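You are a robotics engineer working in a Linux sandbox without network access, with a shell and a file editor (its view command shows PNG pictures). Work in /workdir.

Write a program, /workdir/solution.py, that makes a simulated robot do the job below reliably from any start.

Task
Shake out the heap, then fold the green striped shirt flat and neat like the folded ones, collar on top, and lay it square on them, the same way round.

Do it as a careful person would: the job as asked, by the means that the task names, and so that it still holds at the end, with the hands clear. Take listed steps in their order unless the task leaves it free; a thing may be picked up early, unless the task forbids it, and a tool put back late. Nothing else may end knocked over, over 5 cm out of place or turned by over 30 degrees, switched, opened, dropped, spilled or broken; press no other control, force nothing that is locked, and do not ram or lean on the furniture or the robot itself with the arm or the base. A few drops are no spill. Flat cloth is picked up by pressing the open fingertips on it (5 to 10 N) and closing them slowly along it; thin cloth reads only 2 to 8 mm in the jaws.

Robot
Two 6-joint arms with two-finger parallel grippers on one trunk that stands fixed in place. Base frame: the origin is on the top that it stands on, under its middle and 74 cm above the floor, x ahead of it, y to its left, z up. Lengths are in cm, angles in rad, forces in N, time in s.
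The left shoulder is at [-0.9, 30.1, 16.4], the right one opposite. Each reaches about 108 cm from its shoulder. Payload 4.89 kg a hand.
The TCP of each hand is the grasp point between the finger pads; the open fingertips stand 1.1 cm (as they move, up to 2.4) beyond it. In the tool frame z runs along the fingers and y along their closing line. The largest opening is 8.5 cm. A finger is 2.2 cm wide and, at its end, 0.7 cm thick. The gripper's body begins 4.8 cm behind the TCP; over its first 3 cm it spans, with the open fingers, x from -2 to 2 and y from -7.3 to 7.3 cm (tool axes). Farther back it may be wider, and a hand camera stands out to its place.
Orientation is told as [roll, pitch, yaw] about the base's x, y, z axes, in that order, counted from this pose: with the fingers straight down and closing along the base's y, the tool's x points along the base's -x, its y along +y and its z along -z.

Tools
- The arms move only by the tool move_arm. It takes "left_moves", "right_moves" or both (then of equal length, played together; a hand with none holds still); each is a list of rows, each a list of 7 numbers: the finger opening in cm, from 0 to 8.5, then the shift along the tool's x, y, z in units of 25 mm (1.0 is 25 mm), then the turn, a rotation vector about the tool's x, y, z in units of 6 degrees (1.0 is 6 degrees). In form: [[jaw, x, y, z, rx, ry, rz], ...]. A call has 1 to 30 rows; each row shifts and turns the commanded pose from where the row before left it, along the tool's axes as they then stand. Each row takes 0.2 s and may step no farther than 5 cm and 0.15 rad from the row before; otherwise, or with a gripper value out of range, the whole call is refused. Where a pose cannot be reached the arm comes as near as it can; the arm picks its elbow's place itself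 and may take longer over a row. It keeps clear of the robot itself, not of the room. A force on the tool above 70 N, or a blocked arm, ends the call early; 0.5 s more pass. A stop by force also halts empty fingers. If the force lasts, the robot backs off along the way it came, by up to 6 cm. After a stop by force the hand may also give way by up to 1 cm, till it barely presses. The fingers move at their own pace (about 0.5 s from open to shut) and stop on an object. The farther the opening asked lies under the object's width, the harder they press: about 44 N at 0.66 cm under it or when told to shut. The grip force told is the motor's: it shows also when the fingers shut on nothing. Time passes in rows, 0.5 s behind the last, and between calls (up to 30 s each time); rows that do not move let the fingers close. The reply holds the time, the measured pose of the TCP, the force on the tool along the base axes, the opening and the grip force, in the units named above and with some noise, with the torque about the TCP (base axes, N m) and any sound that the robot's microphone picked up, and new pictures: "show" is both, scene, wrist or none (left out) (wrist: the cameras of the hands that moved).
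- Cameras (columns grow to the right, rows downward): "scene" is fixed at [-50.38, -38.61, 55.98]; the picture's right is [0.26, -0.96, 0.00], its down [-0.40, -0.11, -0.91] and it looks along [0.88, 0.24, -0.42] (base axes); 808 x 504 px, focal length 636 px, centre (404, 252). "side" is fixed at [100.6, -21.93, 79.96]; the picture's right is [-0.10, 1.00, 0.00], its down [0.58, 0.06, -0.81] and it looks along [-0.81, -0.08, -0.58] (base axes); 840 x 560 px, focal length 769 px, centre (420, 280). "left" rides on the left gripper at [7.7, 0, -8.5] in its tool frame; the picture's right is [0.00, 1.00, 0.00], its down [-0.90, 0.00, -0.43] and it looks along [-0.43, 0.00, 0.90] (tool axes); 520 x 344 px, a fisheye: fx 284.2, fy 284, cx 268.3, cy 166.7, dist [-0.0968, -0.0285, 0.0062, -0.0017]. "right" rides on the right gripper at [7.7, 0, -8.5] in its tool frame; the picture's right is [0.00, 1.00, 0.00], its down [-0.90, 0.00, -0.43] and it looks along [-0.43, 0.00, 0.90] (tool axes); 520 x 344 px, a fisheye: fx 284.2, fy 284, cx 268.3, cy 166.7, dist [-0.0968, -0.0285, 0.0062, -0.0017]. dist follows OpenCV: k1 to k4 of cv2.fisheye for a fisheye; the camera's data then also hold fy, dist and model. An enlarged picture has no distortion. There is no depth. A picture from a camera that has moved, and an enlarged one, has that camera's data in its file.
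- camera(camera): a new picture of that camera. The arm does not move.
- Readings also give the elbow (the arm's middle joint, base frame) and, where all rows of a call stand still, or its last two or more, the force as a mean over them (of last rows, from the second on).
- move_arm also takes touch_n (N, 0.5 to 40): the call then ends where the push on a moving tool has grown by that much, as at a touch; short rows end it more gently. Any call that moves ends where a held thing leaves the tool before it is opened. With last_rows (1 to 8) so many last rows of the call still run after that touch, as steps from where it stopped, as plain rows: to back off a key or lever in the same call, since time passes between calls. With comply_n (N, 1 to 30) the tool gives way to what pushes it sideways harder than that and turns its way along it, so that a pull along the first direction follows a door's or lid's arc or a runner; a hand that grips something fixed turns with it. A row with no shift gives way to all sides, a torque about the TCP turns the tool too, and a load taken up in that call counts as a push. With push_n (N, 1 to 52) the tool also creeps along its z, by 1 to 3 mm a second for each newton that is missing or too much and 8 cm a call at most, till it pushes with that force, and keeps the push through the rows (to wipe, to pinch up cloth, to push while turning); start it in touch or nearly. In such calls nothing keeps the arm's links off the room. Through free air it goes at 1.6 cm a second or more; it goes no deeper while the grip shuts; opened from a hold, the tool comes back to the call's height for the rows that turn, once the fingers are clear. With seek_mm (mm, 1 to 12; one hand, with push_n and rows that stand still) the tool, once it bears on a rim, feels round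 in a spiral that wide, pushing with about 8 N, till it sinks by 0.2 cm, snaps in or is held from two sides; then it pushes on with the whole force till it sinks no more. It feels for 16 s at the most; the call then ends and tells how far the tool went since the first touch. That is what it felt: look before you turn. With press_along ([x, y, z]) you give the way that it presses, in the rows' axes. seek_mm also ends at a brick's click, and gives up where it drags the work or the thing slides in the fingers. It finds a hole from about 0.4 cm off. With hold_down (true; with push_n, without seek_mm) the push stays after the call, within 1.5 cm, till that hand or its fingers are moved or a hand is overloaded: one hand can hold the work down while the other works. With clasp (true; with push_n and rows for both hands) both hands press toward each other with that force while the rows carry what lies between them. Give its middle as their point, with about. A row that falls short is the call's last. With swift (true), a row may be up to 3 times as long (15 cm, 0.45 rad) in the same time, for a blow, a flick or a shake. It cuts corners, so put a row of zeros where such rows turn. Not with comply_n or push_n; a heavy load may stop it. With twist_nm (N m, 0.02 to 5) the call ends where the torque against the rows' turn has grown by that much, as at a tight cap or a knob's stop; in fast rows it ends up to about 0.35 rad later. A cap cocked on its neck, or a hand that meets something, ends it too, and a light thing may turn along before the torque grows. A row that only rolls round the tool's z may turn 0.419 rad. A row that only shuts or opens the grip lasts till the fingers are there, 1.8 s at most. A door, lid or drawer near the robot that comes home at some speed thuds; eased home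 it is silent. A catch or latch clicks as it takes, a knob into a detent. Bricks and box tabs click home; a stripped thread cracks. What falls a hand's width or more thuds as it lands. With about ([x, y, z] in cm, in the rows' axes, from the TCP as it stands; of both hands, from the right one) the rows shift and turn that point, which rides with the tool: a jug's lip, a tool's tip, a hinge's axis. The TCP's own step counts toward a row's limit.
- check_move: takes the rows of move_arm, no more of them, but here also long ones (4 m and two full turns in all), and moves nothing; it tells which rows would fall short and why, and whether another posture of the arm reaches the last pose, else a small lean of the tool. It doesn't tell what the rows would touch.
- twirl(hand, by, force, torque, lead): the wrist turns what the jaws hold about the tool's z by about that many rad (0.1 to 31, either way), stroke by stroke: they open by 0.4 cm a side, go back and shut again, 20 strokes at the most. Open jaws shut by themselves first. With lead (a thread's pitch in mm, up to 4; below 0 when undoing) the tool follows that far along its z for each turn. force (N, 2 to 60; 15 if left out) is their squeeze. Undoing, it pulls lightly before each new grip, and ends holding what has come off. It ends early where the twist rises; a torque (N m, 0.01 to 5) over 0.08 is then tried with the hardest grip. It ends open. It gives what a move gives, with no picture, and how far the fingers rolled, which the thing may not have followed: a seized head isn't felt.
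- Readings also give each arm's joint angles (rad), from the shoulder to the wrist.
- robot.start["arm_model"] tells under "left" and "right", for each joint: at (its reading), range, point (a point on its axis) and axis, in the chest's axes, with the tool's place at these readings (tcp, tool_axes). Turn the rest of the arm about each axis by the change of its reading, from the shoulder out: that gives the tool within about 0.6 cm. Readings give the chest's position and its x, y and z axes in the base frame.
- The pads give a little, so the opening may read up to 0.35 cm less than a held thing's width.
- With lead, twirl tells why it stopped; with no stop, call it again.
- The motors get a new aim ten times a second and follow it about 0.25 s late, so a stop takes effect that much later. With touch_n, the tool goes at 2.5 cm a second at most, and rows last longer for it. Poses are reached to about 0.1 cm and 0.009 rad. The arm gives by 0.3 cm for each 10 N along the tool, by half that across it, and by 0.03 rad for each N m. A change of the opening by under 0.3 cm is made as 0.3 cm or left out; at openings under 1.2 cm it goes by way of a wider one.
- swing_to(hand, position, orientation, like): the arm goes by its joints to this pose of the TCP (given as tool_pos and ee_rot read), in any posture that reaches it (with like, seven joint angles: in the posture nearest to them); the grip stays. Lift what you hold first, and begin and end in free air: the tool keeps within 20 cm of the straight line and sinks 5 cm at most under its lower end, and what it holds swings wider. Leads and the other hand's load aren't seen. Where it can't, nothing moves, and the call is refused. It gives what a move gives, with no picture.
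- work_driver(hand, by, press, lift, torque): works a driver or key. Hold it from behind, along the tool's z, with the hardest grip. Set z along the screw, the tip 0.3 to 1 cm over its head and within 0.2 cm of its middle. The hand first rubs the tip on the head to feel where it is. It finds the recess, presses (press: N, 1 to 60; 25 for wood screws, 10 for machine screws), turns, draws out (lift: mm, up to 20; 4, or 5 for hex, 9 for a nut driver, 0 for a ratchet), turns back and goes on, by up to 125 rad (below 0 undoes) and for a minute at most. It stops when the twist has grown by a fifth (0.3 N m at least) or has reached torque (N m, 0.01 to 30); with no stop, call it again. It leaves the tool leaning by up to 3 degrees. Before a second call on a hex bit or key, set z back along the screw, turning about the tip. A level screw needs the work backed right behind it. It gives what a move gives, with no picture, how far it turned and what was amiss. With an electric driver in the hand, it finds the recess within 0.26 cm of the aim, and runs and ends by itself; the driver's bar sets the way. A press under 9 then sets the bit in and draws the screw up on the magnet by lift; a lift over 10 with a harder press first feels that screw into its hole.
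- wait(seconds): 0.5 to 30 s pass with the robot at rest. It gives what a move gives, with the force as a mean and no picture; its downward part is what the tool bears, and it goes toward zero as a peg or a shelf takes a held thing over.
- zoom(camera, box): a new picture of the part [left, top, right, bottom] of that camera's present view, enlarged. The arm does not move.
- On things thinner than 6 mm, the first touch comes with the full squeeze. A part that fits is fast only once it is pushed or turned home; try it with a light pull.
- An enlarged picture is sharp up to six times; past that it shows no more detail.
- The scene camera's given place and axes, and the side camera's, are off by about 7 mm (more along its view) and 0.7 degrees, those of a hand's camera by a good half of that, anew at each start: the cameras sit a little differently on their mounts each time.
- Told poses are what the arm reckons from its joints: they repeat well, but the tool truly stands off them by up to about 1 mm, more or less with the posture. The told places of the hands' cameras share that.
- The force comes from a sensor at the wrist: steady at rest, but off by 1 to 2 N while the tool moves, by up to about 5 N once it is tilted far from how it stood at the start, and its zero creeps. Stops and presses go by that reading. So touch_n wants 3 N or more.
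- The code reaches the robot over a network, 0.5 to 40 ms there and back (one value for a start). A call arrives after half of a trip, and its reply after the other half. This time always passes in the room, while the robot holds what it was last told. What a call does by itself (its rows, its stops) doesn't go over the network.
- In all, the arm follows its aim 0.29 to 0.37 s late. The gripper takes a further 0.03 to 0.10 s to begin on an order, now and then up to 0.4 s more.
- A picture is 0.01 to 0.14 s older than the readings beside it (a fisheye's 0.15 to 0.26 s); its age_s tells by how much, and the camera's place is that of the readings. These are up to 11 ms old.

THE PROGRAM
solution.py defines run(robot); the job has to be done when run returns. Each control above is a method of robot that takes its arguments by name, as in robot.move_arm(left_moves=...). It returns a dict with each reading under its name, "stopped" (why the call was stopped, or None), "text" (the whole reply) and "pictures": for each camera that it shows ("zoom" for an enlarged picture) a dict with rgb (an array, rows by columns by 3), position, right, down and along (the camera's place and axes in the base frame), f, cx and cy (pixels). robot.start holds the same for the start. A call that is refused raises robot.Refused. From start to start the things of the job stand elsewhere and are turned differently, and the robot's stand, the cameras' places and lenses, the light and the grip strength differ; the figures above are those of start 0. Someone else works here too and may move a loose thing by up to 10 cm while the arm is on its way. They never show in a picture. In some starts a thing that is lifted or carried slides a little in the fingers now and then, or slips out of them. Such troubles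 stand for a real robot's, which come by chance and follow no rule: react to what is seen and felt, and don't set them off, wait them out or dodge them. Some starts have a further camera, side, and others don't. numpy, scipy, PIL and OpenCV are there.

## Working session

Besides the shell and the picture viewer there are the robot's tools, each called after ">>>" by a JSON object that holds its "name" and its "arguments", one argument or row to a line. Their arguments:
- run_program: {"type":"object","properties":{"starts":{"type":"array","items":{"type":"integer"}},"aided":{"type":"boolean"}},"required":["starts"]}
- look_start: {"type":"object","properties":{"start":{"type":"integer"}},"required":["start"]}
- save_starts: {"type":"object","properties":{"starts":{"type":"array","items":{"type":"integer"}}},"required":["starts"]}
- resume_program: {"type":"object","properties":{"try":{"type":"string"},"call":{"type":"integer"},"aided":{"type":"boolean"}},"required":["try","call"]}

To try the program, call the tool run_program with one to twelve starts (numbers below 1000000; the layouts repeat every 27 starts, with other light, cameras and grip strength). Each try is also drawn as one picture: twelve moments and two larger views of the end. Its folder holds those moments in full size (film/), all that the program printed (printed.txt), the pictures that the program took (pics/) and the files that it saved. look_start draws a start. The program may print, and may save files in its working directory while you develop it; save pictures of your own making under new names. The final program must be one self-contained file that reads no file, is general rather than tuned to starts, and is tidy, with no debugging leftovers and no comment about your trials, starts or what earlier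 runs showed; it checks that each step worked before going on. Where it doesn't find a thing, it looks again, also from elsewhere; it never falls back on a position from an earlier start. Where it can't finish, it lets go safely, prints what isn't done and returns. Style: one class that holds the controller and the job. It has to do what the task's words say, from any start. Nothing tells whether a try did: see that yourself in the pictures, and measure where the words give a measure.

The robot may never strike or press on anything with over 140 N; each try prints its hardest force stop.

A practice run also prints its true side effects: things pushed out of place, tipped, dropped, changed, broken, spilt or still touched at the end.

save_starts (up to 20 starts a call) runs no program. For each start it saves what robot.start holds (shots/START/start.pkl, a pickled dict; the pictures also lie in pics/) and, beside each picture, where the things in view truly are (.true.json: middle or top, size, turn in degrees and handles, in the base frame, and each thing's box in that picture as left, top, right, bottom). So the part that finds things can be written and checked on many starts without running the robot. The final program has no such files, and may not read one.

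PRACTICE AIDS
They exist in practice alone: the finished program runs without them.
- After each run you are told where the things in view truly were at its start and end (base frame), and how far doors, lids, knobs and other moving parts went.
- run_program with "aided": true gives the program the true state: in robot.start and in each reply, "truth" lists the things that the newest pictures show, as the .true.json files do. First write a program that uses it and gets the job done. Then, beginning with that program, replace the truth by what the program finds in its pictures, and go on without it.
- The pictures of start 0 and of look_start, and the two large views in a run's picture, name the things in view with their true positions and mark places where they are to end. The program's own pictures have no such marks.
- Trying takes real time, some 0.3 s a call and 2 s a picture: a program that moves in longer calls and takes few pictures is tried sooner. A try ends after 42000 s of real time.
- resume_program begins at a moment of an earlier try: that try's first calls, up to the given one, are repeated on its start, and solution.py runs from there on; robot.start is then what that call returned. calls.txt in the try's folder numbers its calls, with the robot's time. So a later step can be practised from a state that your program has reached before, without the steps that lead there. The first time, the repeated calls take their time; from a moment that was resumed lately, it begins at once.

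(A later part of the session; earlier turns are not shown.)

```bash
cd /workdir; cat src/c_tracks.py
```

```text
# The ways to handle the shirt. jaw, push: the pinch. thin: the least that the shut jaws should hold. closing: their
# direction against the line between the hands. swivels: other directions that will do. length: what hangs below the
# hands. path: how far short of their ends and how high the hands are as they lay it down. gather: the share by which they
# come together at the end. tilt: how far the wrists lean ahead. firm: how much that matters. stiff: the cost of twisting
# the held cloth. speed: cm a row.
DRAG = SimpleNamespace(jaw=6.5, push=6, thin=0, closing=np.pi / 2, swivels=np.radians([0, 45, -45, 90]), length=0,
                       tilt=0, firm=1.5, stiff=1, speed=2.5, outline=mirrored((-12, 12), (12, 12)))
SHAKE = SimpleNamespace(jaw=3.5, push=6, thin=0, closing=np.pi / 2, swivels=np.radians([0, 45, -45, 90]), length=29,
                        path=[(35, 45), (35, 35), (24, 27), (9, 11), (2, 4.5), (0, 2.5)], gather=0.22, tilt=0.26,
                        firm=0.3, stiff=0, speed=4.6, span=39, inset=2.0, outline=mirrored((12, 21), (-15, 17)))
SPREAD = SimpleNamespace(jaw=3.0, push=6, thin=0, closing=0.0, swivels=np.radians([0, 30, -30]), length=41,
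                         path=[(46, 50), (46, 42), (16.5, 12.5), (1.5, 3), (0, 1.5)], gather=0, tilt=0.2,
                         firm=1.5, stiff=0, speed=4.3, side=13.2, inset=1.0, outline=mirrored((-22, 17), (12, 25), (22, 10)))
HALVE = SimpleNamespace(jaw=3.5, push=6, thin=0, closing=np.pi / 2, swivels=np.radians([0, 20, -20]), length=21,
                        path=[(31, 27), (31, 22.5), (20, 17), (9, 10.3), (4.3, 6), (1.5, 3), (0, 1.5)], gather=0, tilt=0.4,
                        firm=1.5, stiff=1, speed=3.6, side=12.0, inset=1.3, outline=mirrored((-12, 17), (3, 23), (12, 10)))
DRAPE = SimpleNamespace(jaw=5.5, push=8, thin=0.64, closing=np.pi / 2, swivels=np.radians([0, 20, -20]), length=27,
                        path=[(4.5, 33), (4.5, 29), (10, 23.5), (17, 17), (9, 9.5), (1.5, 3), (0, 1.5)], gather=0, tilt=0.4,
                        firm=1.5, stiff=1, speed=2.5, grips=np.array([[-8.2, 9.2], [6.4, 9.2]]), inset=2.2, outline=mirrored((-12, 10), (12, 10)))

# The tilts (lean, roll) that a hand may take along a track, and the cost of what cannot be done.
TILTS = np.radians([(a, b) for a in range(-60, 61, 15) for b in range(-60, 61, 15) if np.hypot(a, b) < 62])
CAN_PINCH = (TILTS[:, 1] == 0) & (np.abs(TILTS[:, 0]) < 0.6)
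PINCH_COST = 16 * TILTS[:, 0] ** 4
TILT_CHANGE = ((TILTS[:, None] - TILTS) ** 2).sum(-1)
AWKWARD, BARRED = 3.5, 1e3
ELBOW_ROOM, ELBOW_SWING, OVERHANG = 17.0, 25.0, 10.0
MAST = vec(-5, 0)
ROUNDS = 24


def crowding(gap):
    return 0.05 * np.clip(3 - gap, 0, 3) ** 2 + (gap < 0) * (BARRED - 30 * gap)


def hand_track(style, grips, floor, keys, turns, onward, hang=0):
    """Fingertip points of the hands: above the grips, on them, through the keys and away."""
    points, angles, hang_key = [at(grips, floor + 10), at(grips, floor)], [0.0, 0.0], 1
    ahead = np.sin(style.tilt) * onward
    for i, (key, turn) in enumerate(zip([*keys, keys[-1] + 8 * UP], [*turns, turns[-1]])):
        n = int(np.linalg.norm(key - points[-1], axis=-1).max() / 14) + 2
        points += list(np.linspace(points[-1], key, n)[1:])
        angles += list(np.linspace(angles[-1], turn, n)[1:])
        if i == hang:
            hang_key = len(points) - 1
    points = np.array(points)
    wrist, weight = np.zeros((len(points), 2)), np.full(len(points), 0.25)
    wrist[-4:], weight[1], weight[-2] = ahead, 2.5, style.firm
    azimuth = bearing(grips[-1] - grips[0]) + style.closing + np.array(angles)
    return SimpleNamespace(style=style, points=points, azimuth=azimuth, wrist=wrist, weight=weight, hang=hang_key)


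def pinch_track(style, grips):
    return hand_track(style, grips, 0.3, [at(grips, 6.0)], [0.0], np.zeros(2))


def lay_track(style, grips, floor, ends, onward, base=0.0, slack=0.0, bulge=0.0):
    """Lift the cloth, take it round the mast and lay it out behind the hands as they sink onward to the ends."""
    back, top = style.path[0][0], base + style.path[0][1]
    start = ends - back * onward
    here, there = grips.mean(0) - MAST, start.mean(0) - MAST
    turn = wrap(bearing(ends[-1] - ends[0]) - bearing(grips[-1] - grips[0]))
    first = bearing(grips[-1] - grips[0])
    if abs(turn) > 2.4 and np.sin(first + turn / 2) * (np.sin(first) + np.sin(first + turn)) < 0:
        turn -= 2 * np.pi * np.sign(turn)
    f = np.linspace(0, 1, int(max(np.linalg.norm(there - here) / 12, abs(turn) / 0.45)) + 2)[:, None]
    radius = (1 - f) * np.linalg.norm(here) + f * np.linalg.norm(there) + bulge * np.sin(np.pi * f)
    middle = MAST + radius * heading((1 - f) * bearing(here) + f * bearing(there))[:, 0]
    span = (1 - f) * np.linalg.norm(grips[-1] - grips[0]) + f * (np.linalg.norm(ends[-1] - ends[0]) - slack)
    half = span / 2 * heading(first + f * turn)[:, 0]
    keys = [at(grips, floor + 5), *at(np.stack([middle - half, middle + half], 1), top)]
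    turns, hang = [0.0, *(f[:, 0] * turn)], len(keys) - 1
    sinking = style.path[0 if slack else 1:]
    inward = style.gather * (ends.mean(0) - ends)
    keys += [at(ends - b * onward + np.interp(z, (2.5, 14), (1, 0)) * inward, base + z) for b, z in sinking]
    return hand_track(style, grips, floor, keys, turns + [turn] * len(sinking), onward, hang)


def effort(*pairs):
    """A rough cost of reaching pairs of points in turn, each hand keeping to its own end of the pairs."""
    costs = []
    for order in (1, -1):
        cost = 0
        for pair in pairs:
            pair = pair[..., ::order, :]
            r = np.linalg.norm(pair - [(BASE * MIRROR[hand])[:2] for hand in HANDS], axis=-1)
            cost = cost + (excess(27 - r) ** 2 / 64 + excess(r - 76) ** 2 / 80 + excess(8 - pair[..., 0]) / 12).sum(-1)
            cost = cost + 4 * excess(0.3 - unit(pair[..., 0, :] - pair[..., 1, :])[..., 1]) ** 2
        costs.append(cost)
    return np.minimum(*costs)


def cheapest(choices, other=None):
    """The cheapest run of tilts through a hand's choices, clear of the other arm's links if they are given."""
    cost = choices.cost
    if other is not None:
        cost, open_ = cost.copy(), np.nonzero(cost < BARRED)
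        cost[open_] += 0.5 * crowding(mutual_gap(choices.links[open_], other[open_[1]]))
    total, came_from = cost[:, 0], []
    for n in range(1, cost.shape[1]):
        onward = total[:, None] + choices.step[:, n - 1]
        came_from.append(onward.argmin(-1))
        total = onward.min(-1) + cost[:, n]
    layer, last = np.unravel_index(total.argmin(), total.shape)
    tilts = [last]
    for before in came_from[::-1]:
        tilts.insert(0, before[layer, tilts[0]])
    n = np.arange(len(tilts))
    own = choices.cost[layer, n, tilts].sum() + choices.step[layer, n[:-1], tilts[1:], tilts[:-1]].sum()
    return SimpleNamespace(cost=own, total=total.min(), layer=choices.layers[layer],
                           **{name: getattr(choices, name)[layer, n, tilts] for name in ("p", "R", "q", "links")})
```

```bash
cd /workdir; sed -n 1,330p src/d_job.py
```

```text
class ShirtFolder:
    """Moves the two arms and does the job."""

    def __init__(self, robot):
        self.robot, self.state = robot, dict(robot.start)
        self.jaw = {hand: min(8.5, self.state[f"{hand}_width"]) for hand in HANDS}
        self.table = self.pile = self.outline = None
        self.tilt = dict.fromkeys(HANDS)
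        self.random = np.random.default_rng(0)
        self.shaken, self.last = False, None
        self.misses = self.vain_shakes = self.spreads = self.knocks = 0

    # Readings and motion

    def pose(self, hand):
        turn = Rotation.from_euler("xyz", self.state[f"{hand}_ee_rot"]).as_matrix()
        return np.array(self.state[f"{hand}_tool_pos"], float), turn @ TOOL_DOWN

    def joints(self, hand):
        return np.delete(np.array(self.state[f"{hand}_joint angles"], float), 2)

    def holds(self, hand):
        return self.jaw[hand] == 0 and self.state[f"{hand}_width"] > 0.1

    def thickness(self, hand):
        """How thick the held cloth would be without the squeeze."""
        return self.state[f"{hand}_width"] + 0.006 * self.state[f"{hand}_grasp_force"]

    def send(self, rows, **options):
        self.state.update(self.robot.move_arm(**{f"{hand}_moves": r for hand, r in rows.items()}, **options))
        self.jaw.update({hand: r[-1][0] for hand, r in rows.items()})
        stopped = self.state["stopped"]
        if stopped and "touch_n" not in options and "left the tool" not in stopped:
            self.knocks += 1
            raise RuntimeError(f"an arm has met something ({stopped})")

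    def follow(self, ways, step=4.6, turn=0.138, jaws=None, **options):
        """Play the poses (positions, axes) of the hands together; False if they did not get to the last."""
        jaws = {**self.jaw, **(jaws or {})}
        count = len(next(iter(ways.values()))[0])
        path = {hand: [self.pose(hand)] for hand in ways}
        for i, pace in enumerate(np.broadcast_to(step, count)):
            moves = {hand: (*path[hand][-1], p[i] - path[hand][-1][0],
                            Rotation.from_matrix(path[hand][-1][1].T @ R[i]).as_rotvec())
                     for hand, (p, R) in ways.items()}
            n = int(max(max(np.linalg.norm(d) / pace, np.linalg.norm(w) / turn) for _, _, d, w in moves.values())) + 1
            for hand, (p, R, d, w) in moves.items():
                path[hand] += [(p + f * d, R @ Rotation.from_rotvec(f * w).as_matrix()) for f in np.arange(1, n + 1) / n]
        scale = 3 if options.get("swift") else 1
        for first in range(1, len(next(iter(path.values()))), 30):
            goals = {hand: poses[first:first + 30] for hand, poses in path.items()}
            self.send({hand: self.rows(hand, poses, jaws[hand], scale) for hand, poses in goals.items()}, **options)
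            if self.state["stopped"] or any(np.linalg.norm(self.pose(h)[0] - g[-1][0]) > 2.5 for h, g in goals.items()):
                return False
        return True

    def rows(self, hand, poses, jaw, scale):
        (p, R), rows = self.pose(hand), []
        for goal, axes in poses:
            d, w = R.T @ (goal - p), Rotation.from_matrix(R.T @ axes).as_rotvec()
            d *= min(1, 4.98 * scale / (np.linalg.norm(d) + 1e-9))
            w *= min(1, 0.1495 * scale / (np.linalg.norm(w) + 1e-9))
            rows.append([float(jaw), *(d / 2.5).tolist(), *(w / np.radians(6)).tolist()])
            p, R = p + R @ d, R @ Rotation.from_rotvec(w).as_matrix()
        return rows

    def travel(self, goal, jaws=None):
        """Take the empty hands through free air to these joint angles."""
        for _ in range(3):
            corners = self.route(goal)
            q = np.vstack([np.linspace(a, b, 120) for a, b in zip(corners, corners[1:])])
            poses = {hand: forward(hand, q[:, k])[:2] for k, hand in enumerate(HANDS)}
            rows = np.max([np.maximum(np.linalg.norm(np.diff(p, axis=0), axis=1) / 4.3,
                                      Rotation.from_matrix(R[:-1].transpose(0, 2, 1) @ R[1:]).magnitude() / 0.128)
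                           for p, R in poses.values()], 0).cumsum()
            i = [*np.searchsorted(rows, np.linspace(0, rows[-1], int(rows[-1]) + 2)[1:-1]), -1, -1]
            if self.follow({hand: (p[i], R[i]) for hand, (p, R) in poses.items()}, 4.95, 0.149, jaws):
                return
        raise RuntimeError("an arm is held up")

    # Planning

    def ground(self, xy, margin=3.0):
        if self.pile is None:
            return np.zeros(xy.shape[:-1])
        return (PILE_TOP + 0.5) * (outside(self.pile, BOARD, xy) < margin)

    def clearance(self, xy):
        """How far places on the table are from its edges, from the pile and from the robot's feet."""
        feet = [np.linalg.norm(xy - (BASE * m)[:2], axis=-1) - 8 for m in MIRROR.values()]
        return np.min([-outside(*self.table, xy), outside(self.pile, BOARD, xy), np.linalg.norm(xy, axis=-1) - 7, *feet], 0)

    def room(self, hand, q):
        """How clear an arm is of itself, the table, the pile and the room around the table, and its links."""
        links = forward(hand, q)[2]
        ends, radii = links[..., 3:10, :, :], RADII[3:10, None]
        gaps = [ends[..., 2] - self.ground(ends) - vec(7, 4.5, 4, 4, 4, 2.3, 1.5)[:, None]]
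        if self.table:
            frame, half = self.table
            to_wall = half[1] - local(frame, ends)[..., 1] - radii
            # Things hang on the wall higher up. An arm that is mounted close to it has its elbow's swing free.
            wanted = np.interp(ends[..., 2], (30, 45), (2, OVERHANG))
            wanted[..., 0, :] = wanted[..., 1, 0] = min(OVERHANG, half[1] - local(frame, BASE * MIRROR[hand])[1] - ELBOW_SWING)
            gaps += [to_wall - wanted, ELBOW_ROOM - outside(frame, half, ends) - radii]
        return np.min([self_gap(links), np.min(gaps, (0, -1, -2)), 40 * (q[..., 1] + 0.5)], 0), links

    def parks(self, hand):
        """Postures in which an idle arm can wait, and their links."""
        now = self.joints(hand)
        q = np.array([now] + [[a, b, c, b + c, 1.57, now[5] / 2] for a in (-1.7, -1.3, -0.9, -0.5, 0, 0.5)
                              for b, c in ((0, 1.35), (0.35, 0.9))])
        gap, links = self.room(hand, q)
        usable = (gap > 0) & (links[:, -1, 1, 2] > 14)
        return q[usable], links[usable]

    def route(self, goal):
        """Corners of a free way for both arms in joint space, found by growing a tree from either end."""
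        ends = np.array([[self.joints(hand) for hand in HANDS], [goal.get(hand, self.joints(hand)) for hand in HANDS]])
        floors = [min(13, forward(hand, ends[:, k])[2][:, 8:, :, 2].min() - 1.5) for k, hand in enumerate(HANDS)]

        def gap(q):
            gaps, links = zip(*(self.room(hand, q[:, k]) for k, hand in enumerate(HANDS)))
            heights = [arm[:, 8:, :, 2].min((-1, -2)) - floor for arm, floor in zip(links, floors)]
            ranges = [inverse(hand, *forward(hand, q[:, k])[:2])[1] + 1 for k, hand in enumerate(HANDS)]
            return np.min([*gaps, *heights, *ranges, mutual_gap(*links)], 0)

        def advance(a, b):
            """How far the arms get on the straight way from a to b, and whether that is all the way."""
            q = np.linspace(a, b, int(np.abs((b - a) * (1, 1, 1, 0.6, 0.6, 0.3)).max() / 0.06) + 2)
            blocked = gap(q) < least
            return (q[max(0, blocked.argmax() - 2)], False) if blocked.any() else (b, True)

        def grow(tree, q):
            branch = min(tree, key=lambda branch: np.square(branch[-1] - q).sum())
            end, arrived = advance(branch[-1], q)
            tree.append(branch + [end])
            return arrived

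        least = min(1.0, gap(ends).min() - 0.3)
        trees, q = [[[end]] for end in ends], ends[1]
        for n in range(1200):
            grow(trees[n % 2], q)
            if grow(trees[1 - n % 2], trees[n % 2][-1][-1]):
                way, corners = trees[0][-1] + trees[1][-1][::-1], [0]
                while corners[-1] < len(way) - 1:
                    later = range(len(way) - 1, corners[-1] + 1, -1)
                    corners.append(next((i for i in later if advance(way[corners[-1]], way[i])[1]), corners[-1] + 1))
                return [way[i] for i in corners]
            q = ends[0] + self.random.random((2, 1)) * (ends[1] - ends[0]) - (0, 0.1, 0.2, 0.3, 0, 0)
            q += self.random.normal(0, min(0.8, 0.15 + 0.01 * n), (2, 6)) * (1, 0.6, 0.6, 0.6, 0.5, 0.3)
            q = np.where(self.random.random((2, 1)) < 0.25, ends[1 - n % 2], np.clip(q, JOINT_LOW, JOINT_HIGH))
        raise RuntimeError("there is no free way for the arms")

    def choices(self, hand, track, k, layers):
        """Every tilt of a hand at every key of a track, for each layer (swivel, flip), with its cost."""
        R = tool_axes(track.azimuth[:, None] + layers[:, :1, None], TILTS[:, 0], TILTS[:, 1], layers[:, 1:, None])
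        p = track.points[:, k, None] - tip_reach(0) * R[..., 2]
        q, gap = inverse(hand, p, R)
        gap[:, :2, ~CAN_PINCH] = -9
        live = (gap > 0).any(2).all(1)
        if not live.any():
            return None
        layers, R, p, q, gap = layers[live], R[live], p[live], q[live], gap[live]
        reached, links = gap > 0, np.zeros(gap.shape + (len(RADII), 2, 3), np.float32)
        room, links[reached] = self.room(hand, q[reached])
        gap[reached] = np.minimum(gap[reached], room)
        cost = crowding(gap) + track.weight[:, None] * ((R[..., :2, 2] + track.wrist[:, None]) ** 2).sum(-1)
        cost[:, 0] += PINCH_COST + 2.5 * np.abs(layers[:, :1]) + 0.03 * np.abs(q[:, 0, :, 5] - self.joints(hand)[5])
        jump = np.abs(q[:, 1:, :, None, ::5] - q[:, :-1, None, :, ::5]).max(-1)
        step = 0.5 * TILT_CHANGE + BARRED * ((jump > 1.2) | (TILT_CHANGE > 0.35))
        step[:, 0] += BARRED * (TILT_CHANGE > 0)
        step += track.style.stiff * np.abs(TILTS[:, None, 0] - TILTS[:, 0])
        return SimpleNamespace(layers=layers, p=p, R=R, q=q, links=links, cost=cost, step=step)

    def plan_with(self, track, layers):
        """The poses along a track for the hands in this order (each with its layers), or None."""
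        choices, ways, park = [], [], {}
        for k, hand in enumerate(layers):
            choices.append(self.choices(hand, track, k, layers[hand]))
            ways.append(choices[-1] and cheapest(choices[-1]))
            if not ways[-1] or ways[-1].cost > BARRED / 2:
                return None
        if len(ways) == 1:
            idle = next(hand for hand in HANDS if hand not in layers)
            q, links = self.parks(idle)
            j = mutual_gap(ways[0].links, links[:, None]).min(1).argmax()
            park[idle], other = q[j], np.broadcast_to(links[j], ways[0].links.shape)
        else:
            for k in (0, 1, 0, 1) if mutual_gap(ways[0].links, ways[1].links).min() < 3 else ():
                ways[k] = cheapest(choices[k], ways[1 - k].links)
                if k and ways[k].total < BARRED / 2:
                    break
            other = ways[1].links
        cost = sum(way.cost for way in ways) + crowding(mutual_gap(ways[0].links, other)).sum()
        if cost > BARRED / 2:
            return None
        gaps, links = zip(*map(self.halfway, layers, ways))
        worst = min(np.min(gaps), mutual_gap(links[0], other[1:] if park else links[1]).min())
        if worst < -1.5:
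            return None
        cost += 4 * excess(-worst) + self.snagging(track, (ways[0].links, other))
        return SimpleNamespace(cost=cost, track=track, park=park, ways=dict(zip(layers, ways)))

    def halfway(self, hand, way):
        """The arm's room and links midway between the keys."""
        u, _, v = np.linalg.svd(way.R[1:] + way.R[:-1])
        q, gap = inverse(hand, (way.p[1:] + way.p[:-1]) / 2, u @ v)
        room, links = self.room(hand, q)
        return np.minimum(gap + 1, room), links

    def snagging(self, track, arms):
        """The cost of hanging cloth that brushes the robot or is held beyond the table."""
        top = np.concatenate([track.points, track.points.mean(1, keepdims=True)], 1)[2:-2]
        cloth = np.stack([top - UP, at(top, np.clip(top[..., 2] - track.style.length - 2, 0, None))], -2)
        gaps = [capsule_gap(cloth, np.full(top.shape[1], 3.0), arm[2:-2, :5], RADII[:5]) for arm in arms]
        gaps.append(capsule_gap(cloth, np.full(top.shape[1], 3.0), POST, POST_RADII))
        return 0.08 * excess(-np.min(gaps, 0)).sum() + 0.02 * excess(outside(*self.table, top)).sum()

    def plan(self, track):
        """The best plan for a track with either hand at either end, or None."""
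        plans = []
        for swivels in filter(len, (track.style.swivels[:1], track.style.swivels[1:])):
            swivels = {track.style.swivels[0], *swivels}
            layers = np.array([(swivel, flip) for swivel in swivels for flip in (1, -1)])
            for hands in itertools.permutations(HANDS, track.points.shape[1]):
                plans.append(self.plan_with(track, dict.fromkeys(hands, layers)))
            if any(plan and plan.cost < 6 for plan in plans):
                break
        return min(filter(None, plans), key=lambda plan: plan.cost, default=None)

    def places(self, footprint):
        """Frames all over the table, and how badly a footprint (u, v, clearance, weight), mirrored in v, fits there."""
        xy = grid(-10, 80, -70, 71, 3.0).reshape(-1, 2)
        xy, axes = xy[self.clearance(xy) > 5], heading(np.radians(np.arange(0, 360, 15)))
        frames = np.repeat(xy, len(axes), 0)[:, None], np.tile(axes, (len(xy), 1))[:, None]
        footprint = np.vstack([footprint, np.multiply(footprint, (1, -1, 1, 1))])
        return frames, excess(footprint[:, 2] - self.clearance(place(frames, footprint[:, :2]))) @ footprint[:, 3]

    def best_place(self, frames, misfit, guess, tracks, tries=150):
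        """The plan for the last of the tracks that a frame gives, at the frame where all of them go best."""
        guess, found = misfit + guess, []
        for _ in range(tries):
            i = guess.argmin()
            if len(found) == 6 or found and guess[i] > min(cost for cost, _ in found):
                break
            frame = frames[0][i, 0], frames[1][i, 0]
            alike = (np.linalg.norm(frames[0][:, 0] - frame[0], axis=1) < 7) & (frames[1][:, 0] @ frame[1] > 0.95)
            guess[alike] += 4
            guess[i] = np.inf
            wanted = tracks(frame)
            plans = list(itertools.takewhile(bool, map(self.plan, wanted)))
            if len(plans) == len(wanted):
                plans[-1].frame = frame
                found.append((misfit[i] + 0.5 * sum(plan.cost for plan in plans), plans[-1]))
        return min(found, key=lambda f: f[0], default=(0, None))[1]

    # Seeing

    def viewpoint(self, points, z):
        """The hand and the posture for a view of these points that neither arm nor fingers hide.

        For a camera whose mount is not measured yet, a posture with the hand turned round comes first.
        """
        middle, best = (points.min(0) + points.max(0)) / 2, (np.inf,)
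        offsets = np.vstack([np.zeros(2), 14 * heading(np.arange(6) * np.pi / 3)])
        eyes = np.repeat([at(middle + offset, height) for offset in offsets for height in (58, 48)], 12, 0)
        aim = Rotation.from_rotvec(np.cross(-UP, unit(at(middle, z) - eyes))).as_matrix()
        R = aim @ tool_axes(np.arange(len(eyes)) * np.pi / 6, 0.26)
        index, steps = np.arange(len(eyes))[:, None], np.arange(2, 11)
        turns = index - index % 12 + (index + steps) % 12
        sight = np.stack(np.broadcast_arrays(eyes[:, None], at(points, z)), -2)
        x, y, depth = np.einsum("npi,nij->jnp", unit(sight[..., 1, :] - sight[..., 0, :]), R)
        pitch = np.arctan2(-x, depth)
        unseen = excess(-0.1 - pitch) + excess(pitch - np.where(np.abs(y) < 0.22, 0.9, 0.6))
        for hand, idle in (HANDS, HANDS[::-1]):
            q, gap = inverse(hand, eyes - R @ CAMERA, R)
            room, links = self.room(hand, q)
            parks, parked = self.parks(idle)
            own = np.minimum(capsule_gap(sight[:, :, None], np.zeros(1), links[:, None, :6], RADII[:6]),
                             capsule_gap(sight[:, :, None], np.zeros(1), POST, POST_RADII))
            other = capsule_gap(sight[:, None, :, None], np.zeros(1), parked[:, None], RADII)
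            cost = (BARRED * (np.minimum(gap, room) < 1) + 12 * unseen.sum(1) + 0.4 * np.clip(2 - own, 0, 6).sum(1)
                    + 0.1 * np.linalg.norm(eyes[:, :2] - middle, axis=1) + 0.25 * np.abs(q - self.joints(hand)).max(1))
            cost = (cost[:, None] + BARRED * (mutual_gap(links[:, None], parked) < 2)
                    + 0.4 * np.clip(4 - other, 0, 8).sum(2) + 0.2 * np.abs(parks - self.joints(idle)).max(1))
            second = cost[turns] + 5 * (1 + np.cos(steps * np.pi / 6))[:, None]
            total = cost + 0.3 * np.minimum(second.min(1), 30) * (self.tilt[hand] is None)
            i, j = np.unravel_index(total.argmin(), total.shape)
            if total[i, j] < best[0]:
                views = [turns[i, second[i, :, j].argmin()], i] if self.tilt[hand] is None else [i]
                best = total[i, j], hand, [{hand: q[n], idle: parks[j]} for n in views if cost[n, j] < BARRED]
        return best[1:] if best[0] < BARRED else self.viewpoint(points + 0.2 * (MIDDLE - middle), z)

    def look(self, points, z=0.0):
        """A picture of these points from above, corrected for the way its camera sits on the mount."""
        (hand, postures), pictures = self.viewpoint(points, z), []
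        for posture in postures:
            self.travel(posture, dict.fromkeys(HANDS, 8.5))
            pictures.append(self.picture(hand))
        if len(pictures) == 2:
            self.tilt[hand] = mount_error(pictures, at(points.mean(0) + grid(-26, 26, -26, 26, 0.4), z).reshape(-1, 3))
        return pictures[-1] if self.tilt[hand] is None else tilted(pictures[-1], self.tilt[hand])

    def picture(self, hand):
        return self.robot.camera(camera=hand)["pictures"][hand]

    def lookouts(self):
        """Places spread over the table, from which to look for a thing that is missing."""
        frame, half = self.table
        return sorted(place(frame, half * [(0, 0), (0.5, 0.5), (0.5, -0.5), (-0.5, 0.5), (-0.5, -0.5)]),
                      key=lambda xy: np.linalg.norm(xy - MIDDLE))

    def survey(self):
        """Find the table, the pile and roughly the heap."""
        self.travel({hand: inverse(hand, SURVEY * MIRROR[hand], tool_axes(np.pi / 2, 0.44))[0] for hand in HANDS})
        pictures = [self.picture(hand) for hand in HANDS]
        views = [top_view(picture, MIDDLE, 90, 0, 1.0) for picture in pictures]
        self.table = wall_on_left(views, *fit_table(views))
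        frame, score = max((match(top_view(p, vec(25, 0), 55, PILE_TOP, 0.5), PACKAGE) for p in pictures),
                           key=lambda found: found[1])
        self.pile = frame
        if score < 0.75:
            self.find_pile()
        heaps = [view.points.mean(0) for view in map(self.shirt_in, pictures) if view]
        self.outline = ring(np.mean(heaps, 0) if heaps else MIDDLE, 15)

    def find_pile(self, shirt=None):
        """Measure the pile from above, leaving out the frame of a shirt that lies near it."""
```

```bash
cd /workdir; sed -n 330,670p src/d_job.py
```

```text
        """Measure the pile from above, leaving out the frame of a shirt that lies near it."""
        for spot in [self.pile[0], *self.lookouts()]:
            for _ in range(2):
                view = top_view(self.look(ring(spot, 15), PILE_TOP), spot, 36, PILE_TOP)
                if shirt:
                    keep_only(view, view.mask & (outside(shirt, vec(12, 20), seen_at(view, 1.0)) > 0))
                frame, score = match(view, PACKAGE)
                if score > 0.72 and np.linalg.norm(frame[0] - spot) < 6:
                    self.pile = frame
                    return
                if score < 0.55:
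                    break
                spot = frame[0]
        raise RuntimeError("the pile is not to be found")

    def shirt_in(self, picture):
        """The top view of the shirt alone, or None if the picture does not show it."""
        centre = MIDDLE
        for half, cell in ((70, 0.5), (36, CELL)):
            view = top_view(picture, centre, half, 0.5, cell)
            pile = np.minimum(*(outside(self.pile, FOLDED, xy) for xy in (view.xy, seen_at(view, PILE_TOP))))
            pieces = blobs(keep_only(view, view.mask & (pile > 1.5) & (outside(*self.table, view.xy) < 12)), 50)
            if not pieces:
                return None
            points = keep_only(view, pieces[0]).points
            centre = (points.min(0) + points.max(0)) / 2
        return view

    def find_shirt(self):
        """The top view of the shirt from straight above it, or None if it is nowhere on the table."""
        for outline in [self.outline] + [ring(spot, 25) for spot in self.lookouts()]:
            for _ in range(3):
                picture = self.look(outline)
                frame, score = match(top_view(picture, self.pile[0], 28, PILE_TOP, 0.5), PACKAGE)
                if score > 0.75 and 2.5 < np.linalg.norm(frame[0] - self.pile[0]) < 13:
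                    self.pile = frame
                view = self.shirt_in(picture)
                if view is None:
                    break
                self.outline = view.points[(view.points @ heading(np.arange(8) * np.pi / 4).T).argmax(0)]
                if np.abs(self.outline.min(0) + self.outline.max(0) - outline.min(0) - outline.max(0)).max() < 18:
                    return view
                outline = self.outline
        return None

    # Handling cloth

    def pinch(self, plan):
        """Press the open fingertips on the cloth and close them along it; True if every hand has enough of it."""
        style, ways = plan.track.style, plan.ways
        jaw, push = style.jaw + 0.8 * min(self.misses, 2), style.push + min(self.misses, 2)
        self.travel({**plan.park, **{hand: way.q[0] for hand, way in ways.items()}}, dict.fromkeys(ways, jaw))
        over = {hand: way.p[1] + 1.1 * abs(way.R[1][2, 0]) * UP + (tip_reach(0) - tip_reach(jaw)) * way.R[1][:, 2]
                for hand, way in ways.items()}
        rest = {hand: self.state[f"{hand}_contact_force"][2] for hand in ways}
        if not self.follow({hand: ([over[hand] + 2 * UP, over[hand] + 0.6 * UP], [way.R[1]] * 2)
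                            for hand, way in ways.items()}, step=[4.6, 1]):
            return False
        for _ in range(5):
            self.send({hand: [[jaw, 0, 0, 0, 0, 0, 0]] * 4 for hand in ways}, push_n=push)
            if all(self.state[f"{hand}_contact_force"][2] - rest[hand] > 0.55 * push for hand in ways):
                break
        openings, rows = [*np.arange(jaw - 0.8, 1.0, -0.8), 0, 0], {}
        for hand in ways:
            # Where the jaws close along the line between the hands, the inner finger stays in its place.
            p, R = self.pose(hand)
            inward = np.cos(style.closing) * R[:, 1] @ unit(plan.track.points[0].mean(0) - at(p, plan.track.points[0, 0, 2]))
            aside = inward * (jaw / 2 - 0.3) / 2.5 / (len(openings) - 1)
            rows[hand] = [[float(opening), 0.12 * (-1) ** k, float(aside * (k > 0)), -0.01, 0, 0, 0]
                          for k, opening in enumerate(openings)]
        self.send(rows)
        return all(self.holds(hand) and (self.thickness(hand) > style.thin or self.misses > 1) for hand in ways)

    def carry(self, plan, keys, **options):
        """Take the hands through keys of a plan. Returns the keys that are left if a hand loses the cloth."""
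        keys, holding = list(keys), [hand for hand in plan.ways if self.holds(hand)]
        while keys:
            if self.follow({hand: (way.p[keys], way.R[keys]) for hand, way in plan.ways.items()}, **options):
                return []
            away = sum(np.linalg.norm(way.p[keys] - self.pose(hand)[0], axis=1) for hand, way in plan.ways.items())
            keys = keys[away.argmin() + 1:]
            if not all(map(self.holds, holding)):
                break
        return keys

    def let_go(self, plan, key=-1):
        """Open the fingers, draw them out of the cloth and go to a key of the plan."""
        ways, jaws = {}, {}
        for hand, way in plan.ways.items():
            p, R = self.pose(hand)
            ways[hand] = [p - back * R[:, 2] for back in (0.3, 0.6, 0.9, 3)] + [way.p[key]], [R] * 4 + [way.R[key]]
            jaws[hand] = min(8.5, max(2.5, self.state[f"{hand}_width"] + 1.8))
        self.follow(ways, 3.5, jaws=jaws)

    def take(self, plan):
        """Pinch the cloth and bring it to where it hangs; False, with empty hands, if that fails."""
        self.misses += 1 if not self.pinch(plan) else -self.misses
        if self.misses:
            self.let_go(plan, 0)
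            return False
        keys = range(2, plan.track.hang + 1)
        left = self.carry(plan, keys, step=4.8)
        if all(map(self.holds, plan.ways)):
            return True
        if plan.track.style in (HALVE, DRAPE):
            self.carry(plan, range(keys.stop - len(left) - 1, 1, -1))
            self.let_go(plan, 0)
        else:
            self.lay(plan, keys.stop - len(left))
        return False

    def lay(self, plan, first=None):
        """Lay the cloth down along the rest of the plan and let go."""
        keys = range(first or plan.track.hang + 1, len(plan.track.points) - 1)
        while keys:
            keys = self.carry(plan, keys, step=plan.track.style.speed)
        self.last, self.outline = plan.track.style, place(plan.frame, plan.track.style.outline)
        self.let_go(plan)

    def release(self):
        """Lower what the hands still hold, open them and raise them."""
        def shift(hands, rise, **options):
            self.follow({hand: ([self.pose(hand)[0] + rise * UP], [self.pose(hand)[1]]) for hand in hands}, **options)

        holding = list(filter(self.holds, HANDS))
        if holding:
            with contextlib.suppress(RuntimeError, self.robot.Refused):
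                shift(holding, min(0, PILE_TOP + 7 - min(self.pose(hand)[0][2] for hand in holding)), touch_n=10)
        low = [hand for hand in HANDS if hand in holding or self.pose(hand)[0][2] < 13]
        if low:
            with contextlib.suppress(RuntimeError, self.robot.Refused):
                shift(low, 0, jaws=dict.fromkeys(low, 4.0))
                shift(low, 8)

    # The job

    def drag(self, view, grips):
        """Slide the shirt with one hand to where these two grips are easy to reach; False if there is no way to."""
        core = view.xy.reshape(-1, 2)[ndimage.distance_transform_edt(view.mask).argmax()]
        shifts = grid(-24, 25, -24, 25, 3.0).reshape(-1, 1, 2)
        frames = core + shifts, np.broadcast_to(vec(1, 0), shifts.shape)
        misfit = (0.3 * excess(3 - self.clearance(self.outline + shifts)).sum(1) + 0.04 * np.linalg.norm(shifts[:, 0], axis=1)
                  + 0.3 * excess(8 - self.clearance(core + shifts * np.linspace(0, 1, 5)[:, None])).sum(1)
                  + 0.15 * np.abs(shifts[:, 0] @ unit(grips[1] - grips[0])))
        floor = 1.0 + self.ground(core, 0.5)
        plan = self.best_place(frames, misfit, effort(grips + shifts), lambda frame: [
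            pinch_track(SHAKE, grips + frame[0] - core),
            hand_track(DRAG, core[None], floor, [at([core], floor + 1.5), at([frame[0]], 2.5), at([frame[0]], 1.5)],
                       [0.0] * 3, np.zeros(2))])
        if not plan or np.linalg.norm(plan.frame[0] - core) < 4:
            return False
        if self.take(plan):
            self.lay(plan)
        return True

    def shake(self, grips, floor, safe, widest, front_up=False):
        """Lift the shirt by two points, stretch and shake it and lay it down; False if there is no way to.

        The hands part to the safe span, and on to the widest one unless the cloth gets taut before. For front_up, the
        first grip is to end on the left if it can: laid on its face, the shirt tends to curl its hem under.
        """
        def track(frame, span):
            ends = place(frame, [(12, span / 2), (12, -span / 2)])
            ends = ends[::1 if effort(grips, ends) < effort(grips, ends[::-1]) + 4 * front_up else -1]
            return lay_track(SHAKE, grips, floor, ends, frame[1], slack=max(0.1, span - safe))

        if not self.plan(pinch_track(SHAKE, grips)):
            return False
        body = [(u, v, 2, 0.6) for u in (-6, 3, 12) for v in (4, 11)] + [(-13, v, 2, 1.2) for v in (3, 10, 16)]
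        frames, misfit = self.places(body + [(12, 16, 3, 1), (0, 17, 0, 0.3), (-7, 17, 1, 0.6), (-18, 15, 0, 0.2)])
        ends, hem = (place(frames, [(u, v), (u, -v)]) for u, v in ((12, 0.4 * widest), (-12, 14)))
        guess = np.minimum(effort(grips, ends), effort(grips, ends[:, ::-1]) + 4 * front_up) + effort(hem)
        plan = self.best_place(frames, misfit, guess, lambda frame: [
            *(pinch_track(SPREAD, place(frame, [(u, 14), (u, -14)])) for u in (-9, -14)), track(frame, widest)])
        if plan and self.take(plan):
            taut = plan.track.hang + 1
            self.follow({hand: (way.p[[taut]], way.R[[taut]]) for hand, way in plan.ways.items()}, touch_n=4)
            span = np.linalg.norm(np.subtract(*(p + tip_reach(0) * R[:, 2] for p, R in map(self.pose, HANDS))))
            if span < widest - 1:
                layers = {hand: way.layer[None] for hand, way in plan.ways.items()}
                narrower = self.plan_with(track(plan.frame, max(safe, span - 1.5)), layers)
                if narrower:
                    plan.track, plan.ways, taut = narrower.track, narrower.ways, narrower.track.hang + 1
                self.carry(plan, [taut])
            self.carry(plan, taut + np.array([1, 0, 1, 0, 0]), step=14, turn=0.42, swift=True)
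            self.shaken, self.vain_shakes = True, self.vain_shakes + 1
            self.lay(plan, taut + 1)
        return bool(plan)

    def shake_out(self, view, frame):
        """Shake the shirt by its sleeves if its frame is known, else by two tips; False if there is no way to."""
        pairs = ([sleeve_tips(view, frame)] if frame else []) + farthest_tips(view.points)
        first = (self.vain_shakes + self.misses // 2) % 4
        for tips in pairs[first:] + pairs[:first]:
            grips = inside_tips(view.points, tips, SHAKE.inset + 0.5 * min(self.misses, 2))
            apart = np.linalg.norm(grips[1] - grips[0])
            easy = self.plan(pinch_track(SHAKE, grips))
            awkward = not easy or easy.cost > AWKWARD * (3 if self.shaken else 1)
            if awkward and self.last is not DRAG and self.drag(view, grips):
                return True
            widest = max(SHAKE.span, apart)
            safe = min(widest, apart * (0.5 + 0.5 * np.sqrt(max(1, AREA / area(view)))))
            if self.shake(grips, 0.3 + self.ground(grips, 0.5), safe, widest, bool(frame)):
                return True
        return False

    def spread(self, view, hem):
        """Lift the shirt by the corners of its hem and lay it out face up; False if there is no way to."""
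        uv, sides = local(hem, view.points), (SPREAD.side, -SPREAD.side)
        grips = place(hem, [(uv[np.abs(uv[:, 1] - v) < 1.5, 0].min(initial=3) + SPREAD.inset, v) for v in sides])
        ends = np.array([(SPREAD.inset - LENGTH / 2, v) for v in sides])[::face(view, hem)]
        middle = np.array([(HALF_FOLD - LENGTH / 2, s * HALVE.side) for s in (1, -1)])
        body = [(u, *rest) for u in np.linspace(-21, 21, 7) for rest in ((3.5, 1, 1), (10, 1.5, 1.2), (15.5, 0.5, 0.5))]
        frames, misfit = self.places(body + [(-21, 14, 1, 0.6), (12, 23, 0, 0.15), (26, 8, 0, 0.15)])
        guess = effort(grips, place(frames, ends)) + effort(place(frames, middle))
        plan = self.best_place(frames, misfit, guess, lambda frame: [
            pinch_track(HALVE, place(frame, middle)), lay_track(SPREAD, grips, 0.3, place(frame, ends), -frame[1])])
        if plan and self.take(plan):
            self.spreads += 1
            self.lay(plan)
        return bool(plan)

    def halve(self, view, flat):
        """Lift the shirt across its middle and lay it down doubled, collar on top; False if there is no way to."""
        grips = place(flat, [(extent(view, flat)[1, 0] / 2, s * HALVE.side) for s in (1, -1)])
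        ends = np.array([(HALVE.inset - FOLDED[0], s * HALVE.side) for s in (1, -1)])
        body = [(u, *rest) for u in (-11, -4, 3, 10) for rest in ((3.5, 1, 1), (10, 1.5, 1.2), (15.5, 0.5, 1))]
        frames, misfit = self.places(body + [(2, 22, 0, 0.3), (17, 10, 0, 0.3)])
        misfit += 0.01 * np.linalg.norm(place(frames, ends) - grips, axis=-1).sum(-1)
        for side in self.drape_sides():
            held = place(frames, DRAPE.grips * (1, side))
            guess = effort(grips, place(frames, ends)) + effort(held, self.drape_ends(side))
            plan = self.best_place(frames, misfit, guess, lambda frame: [
                self.drape_track(frame, side), lay_track(HALVE, grips, 0.3, place(frame, ends), -frame[1])])
            if plan:
                if self.take(plan):
                    self.lay(plan)
                return True
        return False

    def drape_ends(self, side):
        return place(self.pile, (DRAPE.grips - (0, DRAPE.inset)) * (1, side))

    def drape_track(self, frame, side):
        return lay_track(DRAPE, place(frame, DRAPE.grips * (1, side)), 0.5, self.drape_ends(side),
                         side * left_of(self.pile[1]), PILE_TOP + 0.3, bulge=10 * (self.pile[0][0] < 0))

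    def drape_sides(self):
        """The sides of the pile on which the hands can end, the easier first."""
        plans = {side: self.plan(self.drape_track((MIDDLE + (15, 0), self.pile[1]), side)) for side in (1, -1)}
        return sorted(plans, key=lambda side: plans[side].cost if plans[side] else BARRED)

    def drape(self, view, halved):
        """Lift the doubled shirt along one side and drape it on the pile in three; False if there is no way to."""
        frame = place(halved, (extent(view, halved)[:, 0].mean(), 0)), halved[1]
        self.find_pile(frame)
        plan = min(filter(None, (self.plan(self.drape_track(frame, side)) for side in (1, -1))),
                   key=lambda plan: plan.cost, default=None)
        if plan and self.take(plan):
            plan.frame = self.pile
            self.lay(plan)
        return bool(plan)

    def inspect(self):
        """Whether the shirt lies neatly on the pile, and the frame of what lies on top there."""
        view = top_view(self.look(ring(self.pile[0], 17), PILE_TOP), self.pile[0], 32, PILE_TOP + THICKNESS)
        pieces = blobs(keep_only(view, view.mask & (outside(*self.table, view.xy) < 3)), 50)
        if not pieces:
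            return False, self.pile
        frame, score = match(keep_only(view, np.any(pieces, 0)), PACKAGE)
        low, high = extent(view, self.pile)
        off_middle = extent(view, frame)[:, 1].mean()
        neat = score > 0.78 and (high - low < 2 * FOLDED + 2.3).all() and abs(off_middle) < 2
        return neat and frame[1] @ self.pile[1] > np.cos(0.14), frame if score > 0.6 else self.pile

    def lift_off(self, frame):
        """Take the shirt off the pile by one of its sides; False if there is no way to."""
        for side in (1, -1)[::(-1) ** self.misses]:
            grips = place(frame, (DRAPE.grips - (0, DRAPE.inset)) * (1, side))
            apart = np.linalg.norm(grips[1] - grips[0])
            if self.shake(grips, PILE_TOP + THICKNESS, apart, apart):
                return True
        return False

    def advance(self, view):
        """Do the next thing that the shirt on the table needs; False if there is no way to."""
        known, again = None, False
        if self.shaken:
            lenience = 0.02 * np.clip(self.spreads - 3, 0, 4)
            for shape, length, least, act in ((HALVED, 22.3, 0.86, self.drape), (FLAT, LENGTH, 0.84, self.halve)):
                frame, score = match(view, shape)
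                if score > 0.7 and abs(np.ptp(extent(view, frame)[:, 0]) - length) < 2.3:
                    known, again = frame, shape is FLAT and self.spreads % 2
                    if score > least - lenience and act(view, frame):
                        return True
            hem, score = match(view, HEM)
            if score > 0.93:
                known, self.vain_shakes = known or hem, 0
                if (again or self.last is not SPREAD) and self.spread(view, hem):
                    return True
        return self.shake_out(view, known)

    def step(self):
        """Look, and do what comes next; True once the job is done."""
        if self.outline is None:
            self.survey()
        if self.last is DRAPE:
            neat, frame = self.inspect()
            if neat:
                return True
            possible = self.lift_off(frame)
        else:
            view = self.find_shirt()
            possible = self.advance(view) if view else self.lift_off(self.pile)
        if not possible:
            raise RuntimeError("the shirt is out of reach")
        return False

    def run(self):
        setbacks = []
        for _ in range(ROUNDS):
            try:
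                if self.step():
                    print("The shirt lies folded on the pile.")
                    return
            except (RuntimeError, self.robot.Refused) as error:
                setbacks.append(str(error))
                self.release()
            if len(setbacks) > 3 or self.knocks > 1 or self.misses > 7:
                break
        print("Not done:", "the shirt is not neat on the pile" if self.shaken else "the shirt is still a heap", *setbacks, sep="\n")


def run(robot):
    ShirtFolder(robot).run()
```

```bash
cd /workdir; cat dev/v11.py dev/log_tail.py; cat dev/build.sh dev/ed.py; cat dev/mock.py
```

```text
ROUNDS=9
VARIANTS={28:{'DRAPE.pat':1,'DRAPE.redo':1}, 44:{'DRAPE.pat':1}}


import json, os, pickle, time, traceback


class Dev(ShirtFolder):
    t0, shots, label = time.time(), 0, 'survey'

    def note(s, tag, full=False):
        l = s.state
        t = next((t for t in l.get('truth') or [] if t['name'].startswith('green')), None)
        hands = [f"{h[0]}:{np.round(s.pose(h)[0], 1)} w={l[h + '_width']} g={l[h + '_grasp_force']:.0f} F={np.round(l[h + '_contact_force']).astype(int)}" for h in HANDS] if full else []
        with open('log.txt', 'a') as f:
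            print(f"[{tag}] t={l['time_s']:.0f} r={time.time() - s.t0:.0f}", *hands, f"| own {t['own_corners']} neck {t['neck']} open {t['lies_open']} top {t['top_z']}" if t else '', file=f)

    def follow(s, *a, **k):
        ok = super().follow(*a, **k)
        if not ok: s.note('SHORT ' + str(s.state['stopped'])[:110] + ' ' + str(s.state.get('text'))[-0:0], True)
        return ok

    def picture(s, hand):
        s.eye = hand; s.raw = getattr(s, 'raw', [])[-1:] + [super().picture(hand)]
        return s.raw[-1]

    def look(s, points, z=0.0):
        s.spot, old = (points.min(0) + points.max(0)) / 2, dict(s.tilt)
        p = super().look(points, z); hand = s.eye
        r = s.robot.zoom(camera=hand, box=[268 - 165, 0, 268 + 165, 330]); s.state['truth'] = r.get('truth'); zoom = r['pictures']['zoom']
        if old[hand] is None: s.note(f"tilt {hand} {None if s.tilt[hand] is None else (1000 * s.tilt[hand]).round(1)}")
        if s.tilt[hand] is not None: zoom = {**zoom, **{k: Rotation.from_rotvec(s.tilt[hand] @ np.array([s.raw[-1]['right'], s.raw[-1]['down']])).apply(zoom[k]) for k in ('right', 'down', 'along')}}
        s.shots += 1; pickle.dump({**zoom, 'fish': p, 'pile': s.pile, 'table': s.table, 'spot': s.spot, 'raw': s.raw if old[hand] is None else None, 'z': z}, open(f'{s.shots:02d}_{s.label}.pkl', 'wb')); s.note('look ' + s.label)
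        return p

    def snap(s):
        if s.label == 'drape': s.robot.camera(camera='scene')
        r = s.robot.camera(camera='side' if 'side' in s.robot.start['pictures'] else 'scene'); s.state['truth'] = r.get('truth')

    def pinch(s, plan):
        s.label = next(k for k, v in globals().items() if v is plan.track.style).lower()
        s.note(f"{s.label} cost {plan.cost:.1f} " + ' '.join(f"{h} sw{np.degrees(w.layer[0]):.0f} " + '/'.join(str(np.degrees(np.arcsin(-w.R[i][:2, 2] @ np.array([left_of(d), d]).T)).round().astype(int)) for i in (1, -2) for d in [heading(plan.track.azimuth[i])]) for h, w in plan.ways.items()))
        ok = super().pinch(plan); s.note(f'shut {ok}', True); return ok

    def send(s, rows, **k):
        super().send(rows, **k)
        if k.get('push_n') or k.get('touch_n'): s.note('push' if k.get('push_n') else 'stretch', True)

    def lay(s, plan, first=None):
        s.snap(); s.note('hang', True)
        if s.label == 'drape' and globals().get('STOPS'):
            first = plan.track.hang + 1
            for k in STOPS:
                s.carry(plan, range(first, plan.track.hang + k + 1), step=DRAPE.speed); first = plan.track.hang + k + 1; s.snap(); s.note(f'key {k}', True)
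        super().lay(plan, first); s.snap(); s.note('free')

    def let_go(s, plan, key=-1):
        s.note('laid', True); super().let_go(plan, key)

    def find_pile(s, shirt=None):
        old, s.label = s.label, 'pile'; super().find_pile(shirt); s.label = old
        s.note(f'pile {s.pile[0].round(1)} {np.degrees(bearing(s.pile[1])):.1f}')

    def release(s):
        s.note('RELEASE ' + traceback.format_exc()[-200:].replace('\n', ' '), True); super().release()

    def inspect(s):
        r = super().inspect(); s.note(f'inspect {r[0]} {local(s.pile, r[1][0]).round(1)}')
        json.dump(s.state.get('truth'), open(f'truth{s.shots:02d}.json', 'w'))
        if not r[0] and globals().get('NO_REDO'): return True, r[1]
        if r[0] and getattr(DRAPE, 'pat', 0):
            DRAPE.pat -= 1; s.pat(r[1]); return s.inspect()
        if r[0] and getattr(DRAPE, 'redo', 0):
            DRAPE.redo -= 1; return False, r[1]
        return r

    def pat(s, frame):
        for side in (1, -1):
            plan = s.plan(hand_track(HALVE, place(frame, [(-8.2, 7.3 * side), (6.6, 7.3 * side)]), 7.5, [at(place(frame, [(-8.2, 7.3 * side), (6.6, 7.3 * side)]), 14.0)], [0.0], np.zeros(2)))
            if not plan: s.note('no pat'); continue
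            s.travel({h: w.q[0] for h, w in plan.ways.items()}, dict.fromkeys(HANDS, 0.5))
            s.follow({h: ([w.p[1] + 2.5 * UP, w.p[1]], [w.R[1]] * 2) for h, w in plan.ways.items()}, step=[4, 1.2])
            s.send({h: [[0.5, 0, 0, 0, 0, 0, 0]] * 6 for h in HANDS}, push_n=10); s.snap(); s.note('patting', True)
            s.follow({h: ([w.p[0]], [w.R[0]]) for h, w in plan.ways.items()}); s.snap(); s.note('patted', True)

    def find_shirt(s):
        v = super().find_shirt()
        if s.last and v:
            M = {k: match(v, P) for k, P in (('flat', FLAT), ('halved', HALVED))}; k = max(M, key=lambda k: M[k][1]); uv = local(M[k][0], v.points)
            prof = [np.percentile(uv[np.abs(uv[:, 0] - u) < 1.5, 1], [0, 100]).round(1).tolist() if (np.abs(uv[:, 0] - u) < 1.5).any() else None for u in (3, 23, 35)]
            s.note(f'seen {k} {M["flat"][1]:.2f}/{M["halved"][1]:.2f} area {area(v):.0f} {prof if M[k][1] > .6 else ""} u {np.percentile(uv[:, 0], [.2, 99.8]).round(1)}')
        return v


def run(robot):
    for k, v in VARIANTS.get(int(os.getcwd().split('start')[-1].split('_')[0]), {}).items(): setattr(globals()[k.split('.')[0]], k.split('.')[1], v)
    s = Dev(robot)
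    if globals().get('RESUME'):
        t, p, o = RESUME; s.table = (vec(*t[0]), vec(*t[1])), vec(*t[2]); s.pile = vec(*p[0]), vec(*p[1]); s.outline = ring(vec(*o), 20)
        s.shaken, s.last = True, globals()[RESUME_LAST]
    try: s.run()
    except Exception:
        if 'mock' in os.getcwd(): raise
        print(traceback.format_exc()[-500:])
#!/bin/bash
# build.sh [tail]  -> solution.py
cd /workdir; cat src/a_geometry.py src/b_vision.py src/c_tracks.py src/d_job.py $1 > ${OUT:-solution.py}
def sub(path, old, new, count=1):
    s=open(path).read(); assert s.count(old)>=1,(path,old[:60]); open(path,'w').write(s.replace(old,new,count))
def between(path, a, b, new):
    s=open(path).read(); i=s.index(a); j=s.index(b,i) if b else len(s); open(path,'w').write(s[:i]+new+s[j:])
A,B,C,D=(f'/workdir/src/{n}.py' for n in ('a_geometry','b_vision','c_tracks','d_job')); T='/workdir/dev/log_tail.py'
import sys,os,pickle,runpy,json,shutil; sys.path.insert(0,'/workdir/dev')
import numpy as np
from base import rpy,R0,Rot,H
from kin import audit,ik
class Mock:
    class Refused(Exception): pass
    def __init__(s,start): s.start=start; s.st=dict(start); s.n=0
    def reply(s,**k): return {**s.st,'stopped':None,'text':'','pictures':s.start['pictures'],'truth':s.start['truth'],**k}
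    def move_arm(s,left_moves=None,right_moves=None,swift=False,**kw):
        s.n+=1; T={}; n=len(left_moves or right_moves); assert n<=30
        for h,rows in zip(H,(left_moves,right_moves)):
            p=np.array(s.st[h+'_tool_pos'],float);R=rpy(*s.st[h+'_ee_rot']);P=[];Q=[]
            for r in rows or [[s.st[h+'_width'],0,0,0,0,0,0]]*n:
                r=np.array(r,float);k=3 if swift else 1
                assert np.linalg.norm(r[1:4])*2.5<=5*k and np.linalg.norm(r[4:])*np.radians(6)<=(.15*k if r[4] or r[5] or r[1:4].any() else .419) and 0<=r[0]<=8.53,r
                p=p+R@r[1:4]*2.5;R=R@Rot.from_rotvec(r[4:]*np.radians(6)).as_matrix();P.append(p);Q.append(R)
            T[h]=(np.array(P),np.array(Q)); s.st[h+'_tool_pos']=p.tolist(); s.st[h+'_ee_rot']=Rot.from_matrix(R@R0).as_euler('xyz').tolist(); s.st[h+'_width']=float(r[0]); s.st[h+'_joint angles']=np.insert(ik(h,p,R)[0],2,0).tolist()
        g=audit(*T['left'],*T['right']); k=min(g,key=lambda k:g[k].min())
        if g[k].min()<-0.3: print('   call',s.n,'row',g[k].argmin()+1,'of',n,k,g[k].min().round(1))
        s.st['time_s']+=.2*n+.5
        return s.reply()
    def camera(s,camera): return s.reply()
    def zoom(s,camera,box): return s.reply(pictures={'zoom':s.start['pictures']['scene']})
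    def wait(s,seconds): s.st['time_s']+=seconds; return s.reply()
    def check_move(s,**k): return s.reply(text='every row is in reach')
if __name__=='__main__':
    for n in map(int,sys.argv[1:]):
        st=pickle.load(open(f'/workdir/shots/{n%27}/start.pkl','rb')); st['truth']=json.load(open(f'/workdir/shots/{n%27}/pics/000_scene.true.json'))['things']
        d=f'/tmp/mock_start{n}'; os.makedirs(d,exist_ok=True); os.chdir(d)
        m=Mock(st); print('start',n); runpy.run_path('/workdir/solution.py')['run'](m); print('   time',round(m.st['time_s'],1))
```

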